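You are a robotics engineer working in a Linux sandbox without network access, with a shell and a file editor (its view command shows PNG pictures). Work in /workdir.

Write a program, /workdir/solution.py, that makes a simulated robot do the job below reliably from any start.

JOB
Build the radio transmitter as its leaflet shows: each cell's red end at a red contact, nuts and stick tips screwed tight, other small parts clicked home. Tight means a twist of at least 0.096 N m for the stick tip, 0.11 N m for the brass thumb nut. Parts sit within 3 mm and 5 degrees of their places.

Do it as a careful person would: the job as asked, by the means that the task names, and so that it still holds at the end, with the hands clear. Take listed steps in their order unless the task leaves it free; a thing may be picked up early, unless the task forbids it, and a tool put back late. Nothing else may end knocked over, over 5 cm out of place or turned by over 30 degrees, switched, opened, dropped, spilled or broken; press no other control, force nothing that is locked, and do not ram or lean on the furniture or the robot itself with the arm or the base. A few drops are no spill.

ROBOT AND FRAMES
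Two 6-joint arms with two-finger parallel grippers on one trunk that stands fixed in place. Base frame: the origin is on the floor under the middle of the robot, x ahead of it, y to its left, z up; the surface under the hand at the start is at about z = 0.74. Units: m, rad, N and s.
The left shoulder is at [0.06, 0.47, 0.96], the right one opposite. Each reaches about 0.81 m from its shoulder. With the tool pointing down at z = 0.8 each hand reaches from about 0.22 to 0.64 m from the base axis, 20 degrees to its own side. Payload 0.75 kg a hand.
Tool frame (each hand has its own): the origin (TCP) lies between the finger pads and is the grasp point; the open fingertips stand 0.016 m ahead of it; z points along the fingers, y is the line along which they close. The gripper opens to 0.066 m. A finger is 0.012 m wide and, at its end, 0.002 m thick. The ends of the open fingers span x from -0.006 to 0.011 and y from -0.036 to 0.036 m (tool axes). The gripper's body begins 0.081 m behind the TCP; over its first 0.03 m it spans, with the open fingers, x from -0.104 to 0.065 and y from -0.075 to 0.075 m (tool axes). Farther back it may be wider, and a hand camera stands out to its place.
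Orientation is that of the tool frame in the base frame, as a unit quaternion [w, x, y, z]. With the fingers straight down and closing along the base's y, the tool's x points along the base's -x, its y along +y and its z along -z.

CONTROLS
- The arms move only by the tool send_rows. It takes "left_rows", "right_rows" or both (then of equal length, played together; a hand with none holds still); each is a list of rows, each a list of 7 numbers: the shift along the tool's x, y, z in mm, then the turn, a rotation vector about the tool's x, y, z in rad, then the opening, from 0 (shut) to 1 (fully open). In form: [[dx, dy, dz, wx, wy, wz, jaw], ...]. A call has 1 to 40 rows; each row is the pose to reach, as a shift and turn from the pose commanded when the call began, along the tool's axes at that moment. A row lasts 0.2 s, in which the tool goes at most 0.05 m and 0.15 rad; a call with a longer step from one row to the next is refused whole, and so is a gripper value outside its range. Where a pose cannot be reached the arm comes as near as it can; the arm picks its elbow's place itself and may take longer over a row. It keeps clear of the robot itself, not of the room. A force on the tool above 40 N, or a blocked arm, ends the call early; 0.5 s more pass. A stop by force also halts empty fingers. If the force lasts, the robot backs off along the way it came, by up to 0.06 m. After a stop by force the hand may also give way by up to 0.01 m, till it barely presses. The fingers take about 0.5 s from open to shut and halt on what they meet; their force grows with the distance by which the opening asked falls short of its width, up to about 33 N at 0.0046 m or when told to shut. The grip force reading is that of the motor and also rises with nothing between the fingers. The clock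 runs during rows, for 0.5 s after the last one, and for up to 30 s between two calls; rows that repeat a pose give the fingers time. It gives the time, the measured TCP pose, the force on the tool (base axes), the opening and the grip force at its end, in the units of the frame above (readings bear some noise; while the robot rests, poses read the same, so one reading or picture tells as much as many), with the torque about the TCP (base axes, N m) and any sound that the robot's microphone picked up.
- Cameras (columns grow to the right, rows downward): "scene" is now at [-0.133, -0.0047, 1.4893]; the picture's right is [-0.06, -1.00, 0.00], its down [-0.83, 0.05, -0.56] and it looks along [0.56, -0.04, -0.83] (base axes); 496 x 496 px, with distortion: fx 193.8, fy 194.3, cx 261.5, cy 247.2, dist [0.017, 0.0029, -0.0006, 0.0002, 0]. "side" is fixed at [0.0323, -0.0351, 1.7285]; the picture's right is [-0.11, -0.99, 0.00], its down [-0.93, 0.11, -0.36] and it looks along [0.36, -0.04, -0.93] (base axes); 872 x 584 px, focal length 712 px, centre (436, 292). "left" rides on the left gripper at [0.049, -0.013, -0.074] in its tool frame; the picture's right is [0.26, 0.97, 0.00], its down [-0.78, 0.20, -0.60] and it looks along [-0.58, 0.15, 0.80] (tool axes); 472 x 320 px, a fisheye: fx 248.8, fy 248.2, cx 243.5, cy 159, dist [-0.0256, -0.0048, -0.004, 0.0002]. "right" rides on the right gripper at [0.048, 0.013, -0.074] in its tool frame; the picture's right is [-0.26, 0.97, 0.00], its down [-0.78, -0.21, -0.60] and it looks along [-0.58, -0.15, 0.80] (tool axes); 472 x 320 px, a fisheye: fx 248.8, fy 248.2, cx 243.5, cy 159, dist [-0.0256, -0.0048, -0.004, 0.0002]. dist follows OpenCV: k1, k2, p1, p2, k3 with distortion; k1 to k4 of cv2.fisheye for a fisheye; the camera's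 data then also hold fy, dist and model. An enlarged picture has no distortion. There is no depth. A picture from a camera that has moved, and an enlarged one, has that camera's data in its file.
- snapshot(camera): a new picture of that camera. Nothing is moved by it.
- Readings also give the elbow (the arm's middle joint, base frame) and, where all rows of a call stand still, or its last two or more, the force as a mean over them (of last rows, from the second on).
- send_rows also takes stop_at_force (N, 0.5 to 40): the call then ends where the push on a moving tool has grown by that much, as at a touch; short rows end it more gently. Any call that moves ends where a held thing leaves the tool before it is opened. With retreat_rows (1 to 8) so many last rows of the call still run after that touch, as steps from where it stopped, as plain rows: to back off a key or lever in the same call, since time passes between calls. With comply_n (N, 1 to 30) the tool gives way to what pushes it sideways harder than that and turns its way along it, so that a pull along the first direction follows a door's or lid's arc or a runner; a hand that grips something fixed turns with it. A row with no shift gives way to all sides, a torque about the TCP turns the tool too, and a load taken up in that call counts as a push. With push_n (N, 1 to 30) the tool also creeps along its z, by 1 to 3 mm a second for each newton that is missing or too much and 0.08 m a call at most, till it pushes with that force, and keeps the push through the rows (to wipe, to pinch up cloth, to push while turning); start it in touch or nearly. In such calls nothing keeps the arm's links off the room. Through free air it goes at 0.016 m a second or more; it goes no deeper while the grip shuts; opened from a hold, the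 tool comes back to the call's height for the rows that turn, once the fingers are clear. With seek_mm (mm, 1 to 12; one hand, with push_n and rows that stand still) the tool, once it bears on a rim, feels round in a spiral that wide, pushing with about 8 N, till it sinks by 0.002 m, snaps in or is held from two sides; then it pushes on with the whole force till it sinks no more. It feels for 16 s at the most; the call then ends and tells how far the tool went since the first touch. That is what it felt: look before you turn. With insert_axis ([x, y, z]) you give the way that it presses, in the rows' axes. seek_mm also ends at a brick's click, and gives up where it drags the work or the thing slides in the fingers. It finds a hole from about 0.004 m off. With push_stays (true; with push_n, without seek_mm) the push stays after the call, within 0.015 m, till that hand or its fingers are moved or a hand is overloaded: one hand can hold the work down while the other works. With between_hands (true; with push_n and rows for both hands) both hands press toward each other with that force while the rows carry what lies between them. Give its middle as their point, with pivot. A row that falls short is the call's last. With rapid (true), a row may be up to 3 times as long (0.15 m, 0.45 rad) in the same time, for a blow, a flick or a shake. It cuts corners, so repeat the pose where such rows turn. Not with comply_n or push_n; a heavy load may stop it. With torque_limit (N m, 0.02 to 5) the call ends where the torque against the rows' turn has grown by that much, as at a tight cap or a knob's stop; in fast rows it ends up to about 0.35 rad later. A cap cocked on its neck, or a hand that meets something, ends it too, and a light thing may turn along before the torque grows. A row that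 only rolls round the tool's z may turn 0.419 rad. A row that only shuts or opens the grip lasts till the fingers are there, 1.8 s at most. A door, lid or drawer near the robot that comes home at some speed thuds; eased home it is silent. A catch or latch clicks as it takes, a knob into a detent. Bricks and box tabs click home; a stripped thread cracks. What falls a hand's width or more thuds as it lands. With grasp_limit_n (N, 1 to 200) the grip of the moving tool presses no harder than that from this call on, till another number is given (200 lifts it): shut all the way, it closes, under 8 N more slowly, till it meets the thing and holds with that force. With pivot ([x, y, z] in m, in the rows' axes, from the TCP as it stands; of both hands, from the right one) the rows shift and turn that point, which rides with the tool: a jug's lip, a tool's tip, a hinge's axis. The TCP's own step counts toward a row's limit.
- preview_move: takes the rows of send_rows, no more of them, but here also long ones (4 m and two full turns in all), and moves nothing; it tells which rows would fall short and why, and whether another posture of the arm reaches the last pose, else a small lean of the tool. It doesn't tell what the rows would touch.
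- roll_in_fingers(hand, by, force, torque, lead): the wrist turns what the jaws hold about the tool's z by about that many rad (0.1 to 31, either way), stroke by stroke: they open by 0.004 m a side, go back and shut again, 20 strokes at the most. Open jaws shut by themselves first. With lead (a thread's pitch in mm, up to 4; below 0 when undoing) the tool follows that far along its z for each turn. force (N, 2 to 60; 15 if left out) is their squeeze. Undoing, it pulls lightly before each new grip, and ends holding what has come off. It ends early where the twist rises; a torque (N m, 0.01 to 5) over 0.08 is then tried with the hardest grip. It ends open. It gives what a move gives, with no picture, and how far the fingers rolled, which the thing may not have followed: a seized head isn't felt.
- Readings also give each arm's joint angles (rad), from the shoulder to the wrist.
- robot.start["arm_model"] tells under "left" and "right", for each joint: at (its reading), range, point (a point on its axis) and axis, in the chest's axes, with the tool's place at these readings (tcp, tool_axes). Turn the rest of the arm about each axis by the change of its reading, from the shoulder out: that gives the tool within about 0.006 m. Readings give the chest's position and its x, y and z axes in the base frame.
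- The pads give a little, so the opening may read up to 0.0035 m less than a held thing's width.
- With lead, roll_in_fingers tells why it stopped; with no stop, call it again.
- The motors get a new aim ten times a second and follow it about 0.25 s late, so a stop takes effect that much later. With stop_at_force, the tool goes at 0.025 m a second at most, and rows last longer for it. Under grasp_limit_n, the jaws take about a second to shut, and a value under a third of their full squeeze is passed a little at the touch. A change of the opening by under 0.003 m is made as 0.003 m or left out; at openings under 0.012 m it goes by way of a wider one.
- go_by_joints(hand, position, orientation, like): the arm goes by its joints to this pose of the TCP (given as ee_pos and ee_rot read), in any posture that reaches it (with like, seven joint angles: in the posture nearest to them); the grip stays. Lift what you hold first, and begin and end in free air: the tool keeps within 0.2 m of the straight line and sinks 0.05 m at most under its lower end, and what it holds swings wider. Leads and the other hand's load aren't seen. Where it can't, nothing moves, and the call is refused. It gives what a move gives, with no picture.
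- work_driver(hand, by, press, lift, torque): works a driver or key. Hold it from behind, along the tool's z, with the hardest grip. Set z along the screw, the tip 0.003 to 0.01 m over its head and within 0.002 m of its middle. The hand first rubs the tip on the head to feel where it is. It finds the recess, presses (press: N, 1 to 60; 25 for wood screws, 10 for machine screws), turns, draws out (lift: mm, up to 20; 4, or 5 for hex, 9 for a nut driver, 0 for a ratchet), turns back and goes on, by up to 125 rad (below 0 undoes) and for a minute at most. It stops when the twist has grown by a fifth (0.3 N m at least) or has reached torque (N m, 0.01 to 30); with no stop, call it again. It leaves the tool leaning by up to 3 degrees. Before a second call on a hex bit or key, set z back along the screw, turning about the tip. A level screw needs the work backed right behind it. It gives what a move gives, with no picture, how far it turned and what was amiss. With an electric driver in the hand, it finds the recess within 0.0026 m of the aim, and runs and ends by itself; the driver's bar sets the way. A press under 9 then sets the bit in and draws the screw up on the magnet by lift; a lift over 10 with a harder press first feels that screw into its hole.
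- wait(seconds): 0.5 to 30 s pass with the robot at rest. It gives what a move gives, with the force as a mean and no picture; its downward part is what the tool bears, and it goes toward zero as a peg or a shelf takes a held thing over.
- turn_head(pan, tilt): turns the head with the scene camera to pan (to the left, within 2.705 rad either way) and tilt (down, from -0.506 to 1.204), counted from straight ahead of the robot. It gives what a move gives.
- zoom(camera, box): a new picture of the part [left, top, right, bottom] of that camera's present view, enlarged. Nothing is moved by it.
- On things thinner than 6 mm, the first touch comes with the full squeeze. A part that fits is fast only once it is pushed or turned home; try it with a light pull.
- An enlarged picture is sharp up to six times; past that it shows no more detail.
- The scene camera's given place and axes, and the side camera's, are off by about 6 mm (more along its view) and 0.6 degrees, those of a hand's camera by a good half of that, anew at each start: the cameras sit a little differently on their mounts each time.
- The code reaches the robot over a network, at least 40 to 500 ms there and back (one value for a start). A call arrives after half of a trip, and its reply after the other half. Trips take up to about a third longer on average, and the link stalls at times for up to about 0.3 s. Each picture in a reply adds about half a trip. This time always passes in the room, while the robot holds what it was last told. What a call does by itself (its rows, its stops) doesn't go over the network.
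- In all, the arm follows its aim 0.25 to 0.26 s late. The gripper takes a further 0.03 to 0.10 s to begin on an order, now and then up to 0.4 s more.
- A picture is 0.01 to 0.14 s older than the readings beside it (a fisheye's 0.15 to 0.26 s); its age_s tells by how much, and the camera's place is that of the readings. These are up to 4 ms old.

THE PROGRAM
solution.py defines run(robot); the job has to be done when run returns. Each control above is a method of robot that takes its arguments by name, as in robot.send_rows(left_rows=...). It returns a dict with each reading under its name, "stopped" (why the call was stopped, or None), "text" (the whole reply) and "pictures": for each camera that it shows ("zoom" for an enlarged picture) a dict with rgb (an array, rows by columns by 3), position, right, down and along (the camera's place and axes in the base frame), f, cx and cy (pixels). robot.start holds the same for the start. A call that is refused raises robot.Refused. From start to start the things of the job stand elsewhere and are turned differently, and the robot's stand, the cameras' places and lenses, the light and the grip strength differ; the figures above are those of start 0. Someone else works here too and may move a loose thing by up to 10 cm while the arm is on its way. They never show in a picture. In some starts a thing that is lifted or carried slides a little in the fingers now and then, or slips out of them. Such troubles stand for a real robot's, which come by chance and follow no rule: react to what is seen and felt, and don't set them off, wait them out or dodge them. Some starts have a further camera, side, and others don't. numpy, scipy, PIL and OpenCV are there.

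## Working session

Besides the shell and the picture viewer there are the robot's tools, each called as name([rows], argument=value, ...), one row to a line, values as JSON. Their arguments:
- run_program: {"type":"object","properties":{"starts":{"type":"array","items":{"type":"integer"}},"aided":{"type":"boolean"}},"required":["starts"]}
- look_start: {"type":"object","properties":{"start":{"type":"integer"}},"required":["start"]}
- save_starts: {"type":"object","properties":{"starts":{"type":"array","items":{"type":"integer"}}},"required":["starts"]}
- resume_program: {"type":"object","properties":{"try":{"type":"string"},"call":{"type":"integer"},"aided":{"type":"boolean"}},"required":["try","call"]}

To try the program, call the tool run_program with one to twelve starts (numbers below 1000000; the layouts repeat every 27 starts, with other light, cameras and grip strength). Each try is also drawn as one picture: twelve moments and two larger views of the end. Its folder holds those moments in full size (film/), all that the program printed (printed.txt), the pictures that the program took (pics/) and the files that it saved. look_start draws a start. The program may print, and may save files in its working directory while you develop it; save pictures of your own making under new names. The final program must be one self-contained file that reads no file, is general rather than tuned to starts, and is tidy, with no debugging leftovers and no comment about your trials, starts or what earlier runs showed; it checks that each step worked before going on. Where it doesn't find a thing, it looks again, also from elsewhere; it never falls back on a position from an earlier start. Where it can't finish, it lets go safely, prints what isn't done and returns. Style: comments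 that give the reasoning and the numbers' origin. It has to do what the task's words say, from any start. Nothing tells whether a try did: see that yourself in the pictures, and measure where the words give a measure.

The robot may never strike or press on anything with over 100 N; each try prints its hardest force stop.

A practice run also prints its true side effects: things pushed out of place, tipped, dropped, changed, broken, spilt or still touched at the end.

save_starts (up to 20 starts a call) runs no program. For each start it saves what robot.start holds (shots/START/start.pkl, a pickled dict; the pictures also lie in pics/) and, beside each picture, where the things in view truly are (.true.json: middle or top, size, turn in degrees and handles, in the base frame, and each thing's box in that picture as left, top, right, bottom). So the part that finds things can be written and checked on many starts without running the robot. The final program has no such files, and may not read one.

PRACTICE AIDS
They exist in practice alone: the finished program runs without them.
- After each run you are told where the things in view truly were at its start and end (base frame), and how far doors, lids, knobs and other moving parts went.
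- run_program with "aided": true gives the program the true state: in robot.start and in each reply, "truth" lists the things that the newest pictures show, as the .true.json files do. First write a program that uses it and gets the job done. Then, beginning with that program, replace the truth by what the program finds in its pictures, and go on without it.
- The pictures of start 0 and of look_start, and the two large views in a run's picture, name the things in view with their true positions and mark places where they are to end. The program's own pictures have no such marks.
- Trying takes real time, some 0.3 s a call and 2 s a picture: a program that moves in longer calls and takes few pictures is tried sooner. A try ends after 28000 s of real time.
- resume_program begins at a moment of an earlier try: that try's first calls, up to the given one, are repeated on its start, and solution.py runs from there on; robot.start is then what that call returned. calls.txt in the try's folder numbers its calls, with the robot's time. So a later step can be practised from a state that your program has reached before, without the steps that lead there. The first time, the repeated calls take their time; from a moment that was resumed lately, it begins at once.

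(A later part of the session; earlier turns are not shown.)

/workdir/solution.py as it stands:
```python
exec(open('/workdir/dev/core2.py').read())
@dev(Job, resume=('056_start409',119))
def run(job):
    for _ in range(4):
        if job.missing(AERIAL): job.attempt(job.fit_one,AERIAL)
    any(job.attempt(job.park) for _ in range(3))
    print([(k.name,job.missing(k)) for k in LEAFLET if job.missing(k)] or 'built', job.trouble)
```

View /tmp/m.png

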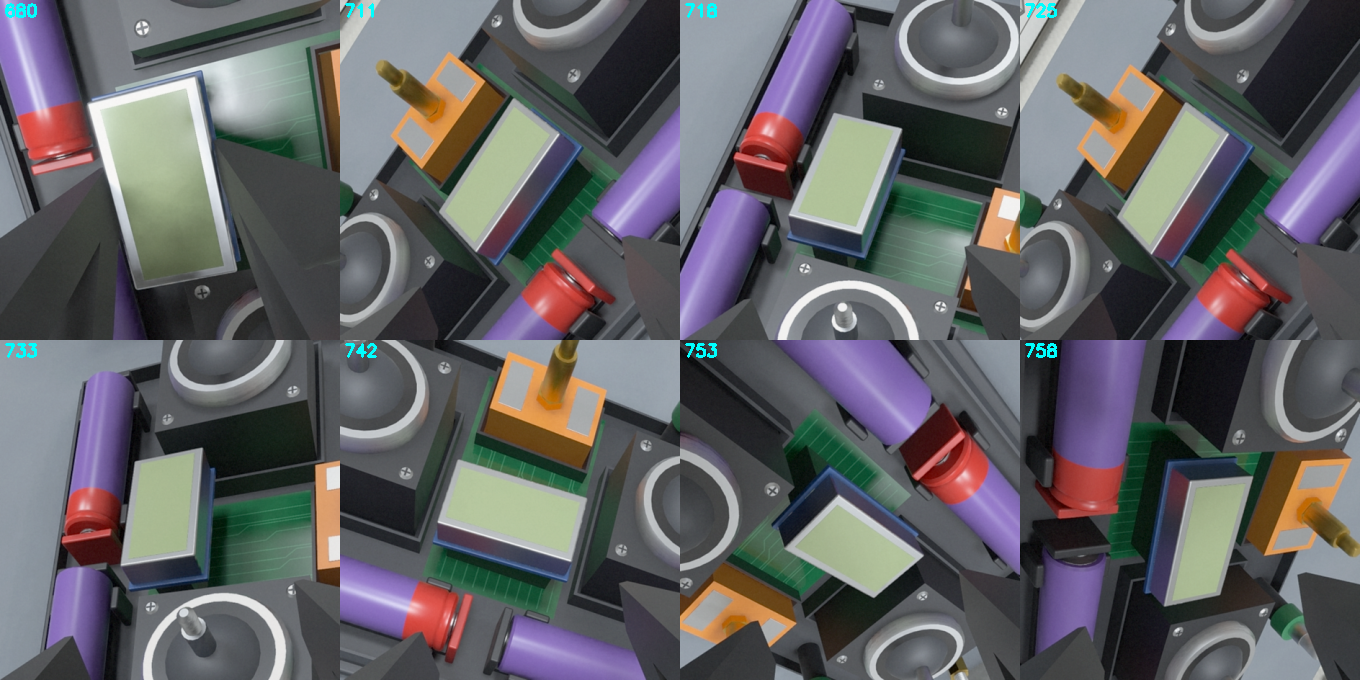

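```bash
cd /workdir && python3 dev/build.py && cp final.py solution.py && wc solution.py && diff old/final_053.py solution.py
```

```text
2539 lines; longest 130 ; over 130: 0
  2538  17274 134366 solution.py
288a289
>     gives: float = 0.0  # the share of its width by which the grip may flatten it, if it is rubber
333c334,335
<               'black', 0, [((0, 0, 20), EY, 12.8, 0), ((0, 0, 45), EY, 8.8, 0.8)], [LYING], 0, [pose((42, 0, 40.5))], 8, True)
---
>               'black', 0, [((0, 0, 20), EY, 12.8, 0), ((0, 0, 45), EY, 8.8, 0.8)], [LYING], 0, [pose((42, 0, 40.5))], 8, True,
>               gives=0.35)
1101a1104
>         self.mishaps = []                   # where the tool was when steps met trouble, since the last part was fitted
1382,1384c1385,1391
<     return np.where(able, ramp(reach, 550, 590) ** 2 + ramp(reach, 590, MAX_REACH) + 0.6 * ramp(q[..., 4], 0.65, 0.3)
<                     + 0.5 * ramp(q[..., 1], 1.17, 1.21) + 0.3 * ramp(np.abs(q[..., 5]), 2.4, 2.85)
<                     + 0.8 * ramp(clearance, 8, 0), np.inf)
---
>     price = (ramp(reach, 550, 590) ** 2 + ramp(reach, 590, MAX_REACH) + 0.6 * ramp(q[..., 4], 0.65, 0.3)
>              + 0.5 * ramp(q[..., 1], 1.17, 1.21) + 0.3 * ramp(np.abs(q[..., 5]), 2.4, 2.85) + 0.8 * ramp(clearance, 8, 0))
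>     # Each mishap makes poses dearer that are within about 15 mm and 25 degrees of it, so that other ways get tried.
>     for T in hand.mishaps:
>         turn_squared = 3 - np.einsum('...ij,ij', tools[..., :3, :3], T[:3, :3])
>         price += 0.6 * np.exp(-turn_squared / (25 * DEG) ** 2 - np.sum((tools[..., :2, 3] - T[:2, 3]) ** 2, -1) / 15 ** 2)
>     return np.where(able, price, np.inf)
1934a1942,1947
>     def mesh(self):
>         """The part's shape between the pads, which may have flattened it."""
>         flattened, closing = np.clip(1 - (self.hand.width + 1.1) / self.width, 0, self.kind.gives), self.G[:3, 1]
>         return Mesh([piece.moved(pose(R=np.eye(3) - flattened * np.outer(closing, closing))) for piece in self.kind.pieces])
> 
>     @property
1961,1963c1974,1976
< def spans(hand, width):
<     """Whether the jaws are as wide as this; the pads give, so they read about 1.1 mm less."""
<     return abs(hand.width + 1.1 - width) < 2.7
---
> def spans(hand, kind, width):
>     """Whether the jaws are as wide as they would be on this part; the pads give, so they read about 1.1 mm less."""
>     return (1 - kind.gives) * width - 2.7 < hand.width + 1.1 < width + 2.7
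2000c2013
<         if not spans(hand, width):
---
>         if not spans(hand, kind, width):
2002c2015
<         if not spans(hand, width):
---
>         if not spans(hand, kind, width):
2022c2035
<         if not spans(hand, hold.width):
---
>         if not spans(hand, kind, hold.width):
2027c2040
<         still, slid = (fit_in([shot], kind.mesh, hold.T, spread([mm, 0.4, mm], [0.8, degrees, 0.8], pads, hold.T))
---
>         still, slid = (fit_in([shot], hold.mesh, hold.T, spread([mm, 0.4, mm], [0.8, degrees, 0.8], pads, hold.T))
2313a2327,2328
>             for hand in self.hands:
>                 hand.mishaps.append(hand.T)
2478a2494,2495
>         for hand in self.hands:
>             hand.mishaps.clear()
```

run_program(starts=[521,522,525,526,527,528])

```text
start 521: the program ran to its end; ended at 3832 s after 2325 calls; force stops 0; side effects: none; picture: runs/061_start521/film.png
truly, at the start (base frame, m): stick unit middle [0.596, -0.115, 0.776], turned 168.0 degrees; stick unit middle [0.607, -0.294, 0.776], turned -76.0 degrees; transmitter cover middle [0.51, 0.185, 0.773], turned 0.0 degrees; lithium cell middle [0.316, 0.219, 0.757], turned 96.0 degrees; stick tip middle [0.308, -0.135, 0.755], turned 114.0 degrees; trim knob middle [0.548, -0.269, 0.756], turned -33.0 degrees; brass thumb nut middle [0.396, -0.295, 0.754], turned -127.0 degrees; lithium cell middle [0.365, 0.104, 0.757], turned -145.0 degrees; stick tip middle [0.365, -0.184, 0.755], turned -138.0 degrees; trim knob middle [0.329, 0.021, 0.756], turned 121.0 degrees; brass thumb nut middle [0.442, -0.236, 0.754], turned 27.0 degrees; display module middle [0.437, -0.183, 0.757], turned -160.0 degrees; radio module middle [0.5, -0.273, 0.76], turned 111.0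 degrees; transmitter aerial middle [0.435, -0.275, 0.794], turned -90.0 degrees; folded club t-shirt middle [0.43, -0.468, 0.771], turned -89.0 degrees; folded club t-shirt middle [0.438, -0.463, 0.75], turned -91.0 degrees
truly, at the end (base frame, m): stick unit middle [0.472, -0.071, 0.782], turned 177.0 degrees; stick unit middle [0.475, 0.033, 0.782], turned 177.0 degrees; transmitter cover middle [0.468, -0.019, 0.779], turned -92.0 degrees; lithium cell middle [0.422, -0.059, 0.766], turned -91.0 degrees; stick tip middle [0.475, 0.033, 0.814], turned -131.0 degrees; trim knob middle [0.517, -0.069, 0.797], turned -94.0 degrees; brass thumb nut middle [0.471, -0.103, 0.794], turned 54.0 degrees; lithium cell middle [0.424, 0.023, 0.766], turned -92.0 degrees; stick tip middle [0.472, -0.071, 0.814], turned 164.0 degrees; trim knob middle [0.52, 0.027, 0.797], turned 77.0 degrees; brass thumb nut middle [0.476, 0.065, 0.794], turned -1.0 degrees; display module middle [0.455, -0.019, 0.773], turned 89.0 degrees; radio module middle [0.509, -0.02, 0.776], turned -92.0 degrees; transmitter aerial middle [0.509, -0.02, 0.835], turned -140.0 degrees; dusting brush middle [0.34, 0.465, 0.783], turned -90.0 degrees; flux jar middle [0.345, 0.365, 0.765], turned -90.0 degrees
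The transmitter is built.

start 522: the program ran to its end; ended at 4111 s after 2340 calls; force stops 0; side effects: none; picture: runs/061_start522/film.png
truly, at the start (base frame, m): stick unit middle [0.496, -0.277, 0.776], turned -132.0 degrees; stick unit middle [0.617, -0.283, 0.776], turned -28.0 degrees; transmitter cover middle [0.51, 0.185, 0.773], turned 0.0 degrees; lithium cell middle [0.291, 0.205, 0.757], turned -16.0 degrees; stick tip middle [0.318, -0.148, 0.755], turned -81.0 degrees; trim knob middle [0.312, 0.025, 0.756], turned -9.0 degrees; brass thumb nut middle [0.292, -0.258, 0.754], turned -46.0 degrees; lithium cell middle [0.381, 0.138, 0.757], turned 88.0 degrees; stick tip middle [0.32, -0.215, 0.758], turned -90.0 degrees; trim knob middle [0.603, -0.17, 0.756], turned 102.0 degrees; brass thumb nut middle [0.358, -0.298, 0.754], turned 0.0 degrees; display module middle [0.378, -0.213, 0.757], turned 85.0 degrees; radio module middle [0.476, -0.158, 0.76], turned 90.0 degrees; transmitter aerial middle [0.435, -0.275, 0.794], turned -90.0 degrees; grey project board middle [0.455, -0.02, 0.75], turned -90.0 degrees; transmitter case middle [0.485, -0.02, 0.773], turned -90.0 degrees
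truly, at the end (base frame, m): stick unit middle [0.496, -0.003, 0.782], turned -12.0 degrees; stick unit middle [0.476, -0.105, 0.782], turned 78.0 degrees; transmitter cover middle [0.48, -0.053, 0.779], turned -102.0 degrees; lithium cell middle [0.429, -0.084, 0.766], turned -101.0 degrees; stick tip middle [0.496, -0.003, 0.814], turned 172.0 degrees; trim knob middle [0.521, -0.109, 0.797], turned -23.0 degrees; brass thumb nut middle [0.502, 0.029, 0.794], turned 21.0 degrees; lithium cell middle [0.445, -0.004, 0.766], turned -101.0 degrees; stick tip middle [0.476, -0.105, 0.814], turned 90.0 degrees; trim knob middle [0.539, -0.015, 0.797], turned 105.0 degrees; brass thumb nut middle [0.469, -0.136, 0.794], turned 64.0 degrees; display module middle [0.468, -0.05, 0.773], turned -102.0 degrees; radio module middle [0.521, -0.061, 0.776], turned 79.0 degrees; transmitter aerial middle [0.521, -0.061, 0.835], turned -36.0 degrees; dusting brush middle [0.34, 0.465, 0.783], turned -90.0 degrees; alcohol bottle middle [0.445, 0.47, 0.788], turned -90.0 degrees
The transmitter is built.

start 525: the program ran to its end; ended at 4503 s after 2433 calls; force stops 0; side effects: none; picture: runs/061_start525/film.png
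truly, at the start (base frame, m): stick unit middle [0.409, -0.164, 0.776], turned -80.0 degrees; stick unit middle [0.515, -0.278, 0.776], turned -81.0 degrees; transmitter cover middle [0.51, 0.185, 0.773], turned 0.0 degrees; lithium cell middle [0.287, 0.139, 0.757], turned 126.0 degrees; stick tip middle [0.275, -0.086, 0.75], turned 157.0 degrees; trim knob middle [0.302, 0.08, 0.756], turned -10.0 degrees; brass thumb nut middle [0.288, -0.252, 0.754], turned 56.0 degrees; lithium cell middle [0.36, 0.195, 0.757], turned 90.0 degrees; stick tip middle [0.32, -0.215, 0.758], turned -90.0 degrees; trim knob middle [0.521, -0.22, 0.756], turned 93.0 degrees; brass thumb nut middle [0.351, -0.302, 0.754], turned -145.0 degrees; display module middle [0.6, 0.075, 0.757], turned 25.0 degrees; radio module middle [0.318, -0.009, 0.76], turned -1.0 degrees; transmitter aerial middle [0.435, -0.275, 0.794], turned -90.0 degrees; grey project board middle [0.455, -0.02, 0.75], turned -90.0 degrees; transmitter case middle [0.485, -0.02, 0.773], turned -90.0 degrees
truly, at the end (base frame, m): stick unit middle [0.485, -0.062, 0.782], turned -85.0 degrees; stick unit middle [0.474, 0.041, 0.782], turned -85.0 degrees; transmitter cover middle [0.474, -0.011, 0.779], turned -84.0 degrees; lithium cell middle [0.434, -0.057, 0.766], turned -84.0 degrees; stick tip middle [0.474, 0.041, 0.814], turned -116.0 degrees; trim knob middle [0.519, 0.042, 0.797], turned -107.0 degrees; brass thumb nut middle [0.47, 0.073, 0.794], turned -175.0 degrees; lithium cell middle [0.425, 0.025, 0.766], turned -84.0 degrees; stick tip middle [0.485, -0.062, 0.814], turned -27.0 degrees; trim knob middle [0.529, -0.053, 0.797], turned -9.0 degrees; brass thumb nut middle [0.488, -0.094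, 0.794], turned 45.0 degrees; display module middle [0.462, -0.012, 0.773], turned -84.0 degrees; radio module middle [0.515, -0.007, 0.776], turned -84.0 degrees; transmitter aerial middle [0.515, -0.007, 0.835], turned -10.0 degrees; dusting brush middle [0.34, 0.465, 0.783], turned -90.0 degrees; alcohol bottle middle [0.445, 0.47, 0.788], turned -90.0 degrees
The transmitter is built.

start 526: the program ran to its end; ended at 4121 s after 2488 calls; force stops 0; side effects: none; picture: runs/061_start526/film.png
truly, at the start (base frame, m): stick unit middle [0.556, -0.162, 0.776], turned -93.0 degrees; stick unit middle [0.467, -0.217, 0.776], turned -24.0 degrees; transmitter cover middle [0.51, 0.185, 0.773], turned 0.0 degrees; lithium cell middle [0.315, 0.195, 0.757], turned -90.0 degrees; stick tip middle [0.275, -0.112, 0.746], turned 160.0 degrees; trim knob middle [0.31, 0.084, 0.756], turned -26.0 degrees; brass thumb nut middle [0.29, -0.31, 0.754], turned 151.0 degrees; lithium cell middle [0.346, 0.117, 0.757], turned -88.0 degrees; stick tip middle [0.34, -0.151, 0.754], turned 101.0 degrees; trim knob middle [0.506, -0.158, 0.756], turned -177.0 degrees; brass thumb nut middle [0.405, -0.22, 0.754], turned 112.0 degrees; display module middle [0.592, 0.01, 0.757], turned 155.0 degrees; radio module middle [0.278, -0.16, 0.759], turned 131.0 degrees; transmitter aerial middle [0.435, -0.275, 0.794], turned -90.0 degrees; folded club t-shirt middle [0.43, -0.468, 0.771], turned -89.0 degrees; folded club t-shirt middle [0.438, -0.463, 0.75], turned -91.0 degrees
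truly, at the end (base frame, m): stick unit middle [0.476, 0.02, 0.782], turned -92.0 degrees; stick unit middle [0.475, -0.084, 0.782], turned 88.0 degrees; transmitter cover middle [0.47, -0.032, 0.779], turned -91.0 degrees; lithium cell middle [0.425, -0.072, 0.766], turned -91.0 degrees; stick tip middle [0.476, 0.02, 0.814], turned 104.0 degrees; trim knob middle [0.52, -0.08, 0.797], turned -22.0 degrees; brass thumb nut middle [0.477, 0.052, 0.794], turned -85.0 degrees; lithium cell middle [0.426, 0.01, 0.766], turned -92.0 degrees; stick tip middle [0.475, -0.084, 0.814], turned -113.0 degrees; trim knob middle [0.521, 0.016, 0.797], turned 99.0 degrees; brass thumb nut middle [0.474, -0.116, 0.794], turned -143.0 degrees; display module middle [0.458, -0.031, 0.773], turned -91.0 degrees; radio module middle [0.512, -0.032, 0.776], turned 89.0 degrees; transmitter aerial middle [0.512, -0.032, 0.835], turned -143.0 degrees; dusting brush middle [0.34, 0.465, 0.783], turned -90.0 degrees; flux jar middle [0.345, 0.365, 0.765], turned -90.0 degrees
The transmitter is built.

start 527: the program ran to its end; ended at 3875 s after 2354 calls; force stops 0; side effects: none; picture: runs/061_start527/film.png
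truly, at the start (base frame, m): stick unit middle [0.596, -0.089, 0.776], turned -86.0 degrees; stick unit middle [0.58, -0.267, 0.776], turned -94.0 degrees; transmitter cover middle [0.51, 0.185, 0.773], turned 0.0 degrees; lithium cell middle [0.315, 0.195, 0.757], turned -90.0 degrees; stick tip middle [0.302, -0.088, 0.755], turned -27.0 degrees; trim knob middle [0.336, -0.135, 0.756], turned 53.0 degrees; brass thumb nut middle [0.276, -0.254, 0.748], turned 168.0 degrees; lithium cell middle [0.369, 0.252, 0.757], turned -31.0 degrees; stick tip middle [0.32, -0.215, 0.758], turned -90.0 degrees; trim knob middle [0.267, 0.041, 0.748], turned 94.0 degrees; brass thumb nut middle [0.361, -0.306, 0.754], turned -98.0 degrees; display module middle [0.328, 0.103, 0.757], turned -105.0 degrees; radio module middle [0.572, -0.166, 0.76], turned 33.0 degrees; transmitter aerial middle [0.435, -0.275, 0.794], turned -90.0 degrees; folded club t-shirt middle [0.43, -0.468, 0.771], turned -89.0 degrees; folded club t-shirt middle [0.438, -0.463, 0.75], turned -91.0 degrees
truly, at the end (base frame, m): stick unit middle [0.478, 0.038, 0.782], turned 176.0 degrees; stick unit middle [0.473, -0.065, 0.782], turned -94.0 degrees; transmitter cover middle [0.469, -0.013, 0.779], turned -93.0 degrees; lithium cell middle [0.428, 0.03, 0.766], turned -93.0 degrees; stick tip middle [0.478, 0.038, 0.814], turned 118.0 degrees; trim knob middle [0.518, -0.064, 0.797], turned -66.0 degrees; brass thumb nut middle [0.48, 0.07, 0.794], turned -36.0 degrees; lithium cell middle [0.423, -0.052, 0.766], turned -93.0 degrees; stick tip middle [0.473, -0.065, 0.814], turned 160.0 degrees; trim knob middle [0.523, 0.032, 0.797], turned 168.0 degrees; brass thumb nut middle [0.471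, -0.098, 0.794], turned 116.0 degrees; display module middle [0.457, -0.013, 0.774], turned -93.0 degrees; radio module middle [0.511, -0.016, 0.776], turned -93.0 degrees; transmitter aerial middle [0.511, -0.016, 0.835], turned -1.0 degrees; dusting brush middle [0.34, 0.465, 0.783], turned -90.0 degrees; alcohol bottle middle [0.445, 0.47, 0.788], turned -90.0 degrees
The transmitter is built.

start 528: the program ran to its end; ended at 3718 s after 2270 calls; force stops 0; side effects: none; picture: runs/061_start528/film.png
truly, at the start (base frame, m): stick unit middle [0.598, -0.129, 0.776], turned -91.0 degrees; stick unit middle [0.58, -0.267, 0.776], turned -94.0 degrees; transmitter cover middle [0.51, 0.185, 0.773], turned 0.0 degrees; lithium cell middle [0.287, 0.137, 0.757], turned -130.0 degrees; stick tip middle [0.368, -0.17, 0.755], turned 114.0 degrees; trim knob middle [0.287, -0.095, 0.756], turned -133.0 degrees; brass thumb nut middle [0.401, -0.3, 0.754], turned 118.0 degrees; lithium cell middle [0.36, 0.195, 0.757], turned 90.0 degrees; stick tip middle [0.287, -0.195, 0.755], turned -98.0 degrees; trim knob middle [0.598, -0.181, 0.756], turned 122.0 degrees; brass thumb nut middle [0.42, -0.243, 0.754], turned -166.0 degrees; display module middle [0.287, 0.017, 0.757], turned 18.0 degrees; radio module middle [0.509, -0.228, 0.76], turned 31.0 degrees; transmitter aerial middle [0.435, -0.275, 0.794], turned -90.0 degrees; grey project board middle [0.455, -0.02, 0.75], turned -90.0 degrees; transmitter case middle [0.485, -0.02, 0.773], turned -90.0 degrees
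truly, at the end (base frame, m): stick unit middle [0.478, -0.092, 0.782], turned -9.0 degrees; stick unit middle [0.493, 0.01, 0.782], turned 81.0 degrees; transmitter cover middle [0.48, -0.04, 0.779], turned -98.0 degrees; lithium cell middle [0.43, -0.074, 0.767], turned -97.0 degrees; stick tip middle [0.493, 0.01, 0.814], turned 150.0 degrees; trim knob middle [0.537, 0.0, 0.797], turned -78.0 degrees; brass thumb nut middle [0.498, 0.042, 0.794], turned -53.0 degrees; lithium cell middle [0.442, 0.007, 0.766], turned -99.0 degrees; stick tip middle [0.478, -0.092, 0.814], turned -89.0 degrees; trim knob middle [0.523, -0.095, 0.797], turned 60.0 degrees; brass thumb nut middle [0.473, -0.124, 0.794], turned -117.0 degrees; display module middle [0.468, -0.038, 0.773], turned 81.0 degrees; radio module middle [0.521, -0.046, 0.776], turned 81.0 degrees; transmitter aerial middle [0.521, -0.046, 0.835], turned -10.0 degrees; dusting brush middle [0.34, 0.465, 0.783], turned -90.0 degrees; alcohol bottle middle [0.445, 0.47, 0.788], turned -90.0 degrees
The transmitter is built.
```

```bash
cd /workdir && for d in runs/061_*; do echo "== $d"; cat $d/printed.txt | head -40; done; sed -n 275,345p solution.py
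```

```text
== runs/061_start521
The transmitter is built.
== runs/061_start522
The transmitter is built.
== runs/061_start525
The transmitter is built.
== runs/061_start526
The transmitter is built.
== runs/061_start527
The transmitter is built.
== runs/061_start528
The transmitter is built.

@dataclass(eq=False)
class Kind:
    name: str
    pieces: list
    colour: str         # what it is told by
    symmetry: int       # in how many turns about z it looks and fits the same; 0 if it is round
    pinches: list       # places for the pads: (point, axis along which they close, width, price)
    rests: list         # attitudes that it keeps on the board, in degrees about x and about y
    rights: float       # from so many degrees it falls back upright; half of its tipping angle
    seats: list         # its places in the case
    entry: float        # how far above its seat it may first touch
    clicks: bool = False
    twist: float = 0.0  # N m at which it counts as tight, if it is screwed on
    gives: float = 0.0  # the share of its width by which the grip may flatten it, if it is rubber

    def __post_init__(self):
        self.mesh = Mesh(self.pieces)
        self.corners = np.unique(self.mesh.points.round(1), axis=0)
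        self.middle = (self.corners.min(0) + self.corners.max(0)) / 2
        self.radius = np.linalg.norm(self.corners - self.middle, axis=1).max()


def pair(x, y, z, R=np.eye(3)):
    return [pose((x, y, z), R), pose((x, -y, z), R)]


CELL = Kind('cell', [rod(9, 0, 52, 'purple', bottom='metal'), rod(9, 52, 64.6, 'red', top='metal')], 'purple', 0,
            [((0, 0, 32.3), EY, 18, 0)], [LYING], 0,
            [shifted(T, 32.3 * EY) for T in pair(-44, 41, 17.6, rot(90 * DEG * EX))], 12.8, True)    # red end towards -y
STICK = Kind('stick unit', [block(0, 0, 46, 46, 0, 29.5, 'black'), rod(18.3, 29.5, 34.5, 'metal', top='white', sides=32),
                            rod(15.5, 34.5, 34.6, 'black', sides=32), rod(2.8, 34.5, 49.5, 'black', sides=12),
                            rod(2.2, 49.5, 57, 'metal', sides=12)], 'black', 4,
             [((0, 0, 21), EY, 46, 0)], [UPRIGHT, LYING], 25, pair(6, 52, 5.5), 6)
RADIO = Kind('radio module', [Piece(oblong(0, 0, 21, 33, 0), oblong(0, 0, 24, 36, 1.5), 'orange'),
                              block(0, 0, 24, 36, 1.5, 16, 'orange'), rod(3.8, 16, 35, 'gold', sides=12),
                              rod(2.4, 35, 43, 'gold', sides=12)], 'orange', 2,
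             [((0, 0, 11), EY, 36, 0), ((0, 0, 11), EX, 24, 0), ((0, 12, 8), EZ, 16, 0.5)]
             + [((0, 0, 25), about_z(a * DEG) @ EY, 7.6, 0.2) for a in (0, 45, 90, 135)],
             [UPRIGHT, LYING, (90, 0)], 22, [pose((42, 0, 5.5))], 6, True)
DISPLAY = Kind('display', [block(0, 0, 6, 30.3, 0, 7.9, 'black'), block(0, 0, 24, 42, 7.9, 9.2, 'blue'),
                           block(0, 0, 21.5, 39.4, 9.2, 18.7, 'chrome'),
                           block(0, 0, 17, 36, 18.7, 18.75, 'lime')], 'lime', 2,
               [((0, 0, z), axis, width, price)
                for z, price in ((15.7, 0), (11.5, 0.4)) for axis, width in ((EX, 23.6), (EY, 41.6))],
               [UPRIGHT, LYING, UPSIDE_DOWN], 0, [pose((-12, 0, 15.7))], 8, True)
COVER = Kind('cover', cover_pieces(), 'teal', 1, [((10.5, 0, 44), EX, 22, 0), ((10.5, 0, 44), EY, 13.5, 0.3)], [UPRIGHT], 0,
             [pose((0, 0, 5.5))], 14)
NUT = Kind('thumb nut', [rod(6.4, 0, 3, 'gold'), rod(9.9, 3, 13, 'gold'), rod(2.8, 13, 13.05, 'bore', sides=12),
                         rod(3.8, -0.05, 0, 'bore', sides=12)], 'gold', 0,
           [((0, 0, 8.5), EY, 19.7, 0), ((0, 0, 5.5), EY, 19.7, 0.4), ((0, 0, 6.5), EZ, 13, 0.5)],
           [UPRIGHT, LYING, UPSIDE_DOWN], 20, pair(6, 84, 39.4), 8.4, twist=0.11)
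KNOB = Kind('trim knob', [rod(8.85, 0, 14.6, 'blue'), rod(6.4, 14.6, 15, 'metal'), rod(3, -0.05, 0, 'hole', sides=12)], 'blue', 0,
            [((0, 0, 8.5), EY, 18, 0), ((0, 0, 6), EY, 18, 0.4), ((0, 0, 7.5), EZ, 15, 0.5)],
            [UPRIGHT, LYING, UPSIDE_DOWN], 25, pair(51, 48, 40.8), 9.6, True)
TIP = Kind('stick tip', [rod(6.3, 0, 8, 'red'), rod(6.6, 8, 20, 'red'), rod(2.8, -0.05, 0, 'hole', sides=12)], 'red', 0,
           [((0, 0, 13), EY, 13.2, 0), ((0, 0, 10), EZ, 20, 0.5), ((4, 0, 10), EZ, 20, 0.9)],
           [UPRIGHT, LYING, UPSIDE_DOWN], 15, pair(6, 52, 55.5), 7, twist=0.096)
AERIAL = Kind('aerial', [rod(6.4, 0, 26, 'black'), rod(6.4, 26, 34, 'black', r1=4.5), rod(4.5, 34, 91, 'black', r1=3.8)],
              'black', 0, [((0, 0, 20), EY, 12.8, 0), ((0, 0, 45), EY, 8.8, 0.8)], [LYING], 0, [pose((42, 0, 40.5))], 8, True,
              gives=0.35)
# The empty case can be slid about by the display's socket or, if that is too far, by a wall between the cells' bays.
EMPTY_CASE = Kind('case', CASE.pieces, 'black', 1, [((-12, 0, 19), EY, 35.2, 0), ((-12, 0, 19), EX, 11.2, 0)]
                  + [((-44, y, 17), EX, 17.5, 0.5) for y in (-6.4, 6.4)], [UPRIGHT], 0, [], 0)
LEAFLET = CELL, STICK, RADIO, DISPLAY, COVER, NUT, KNOB, TIP, AERIAL        # in the order of its steps


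# ----------------------------------------------------------------------------------------------
# Seeing: draw the shapes as a camera would see them, then move them till their edges lie on the
# picture's edges.
# ----------------------------------------------------------------------------------------------
```

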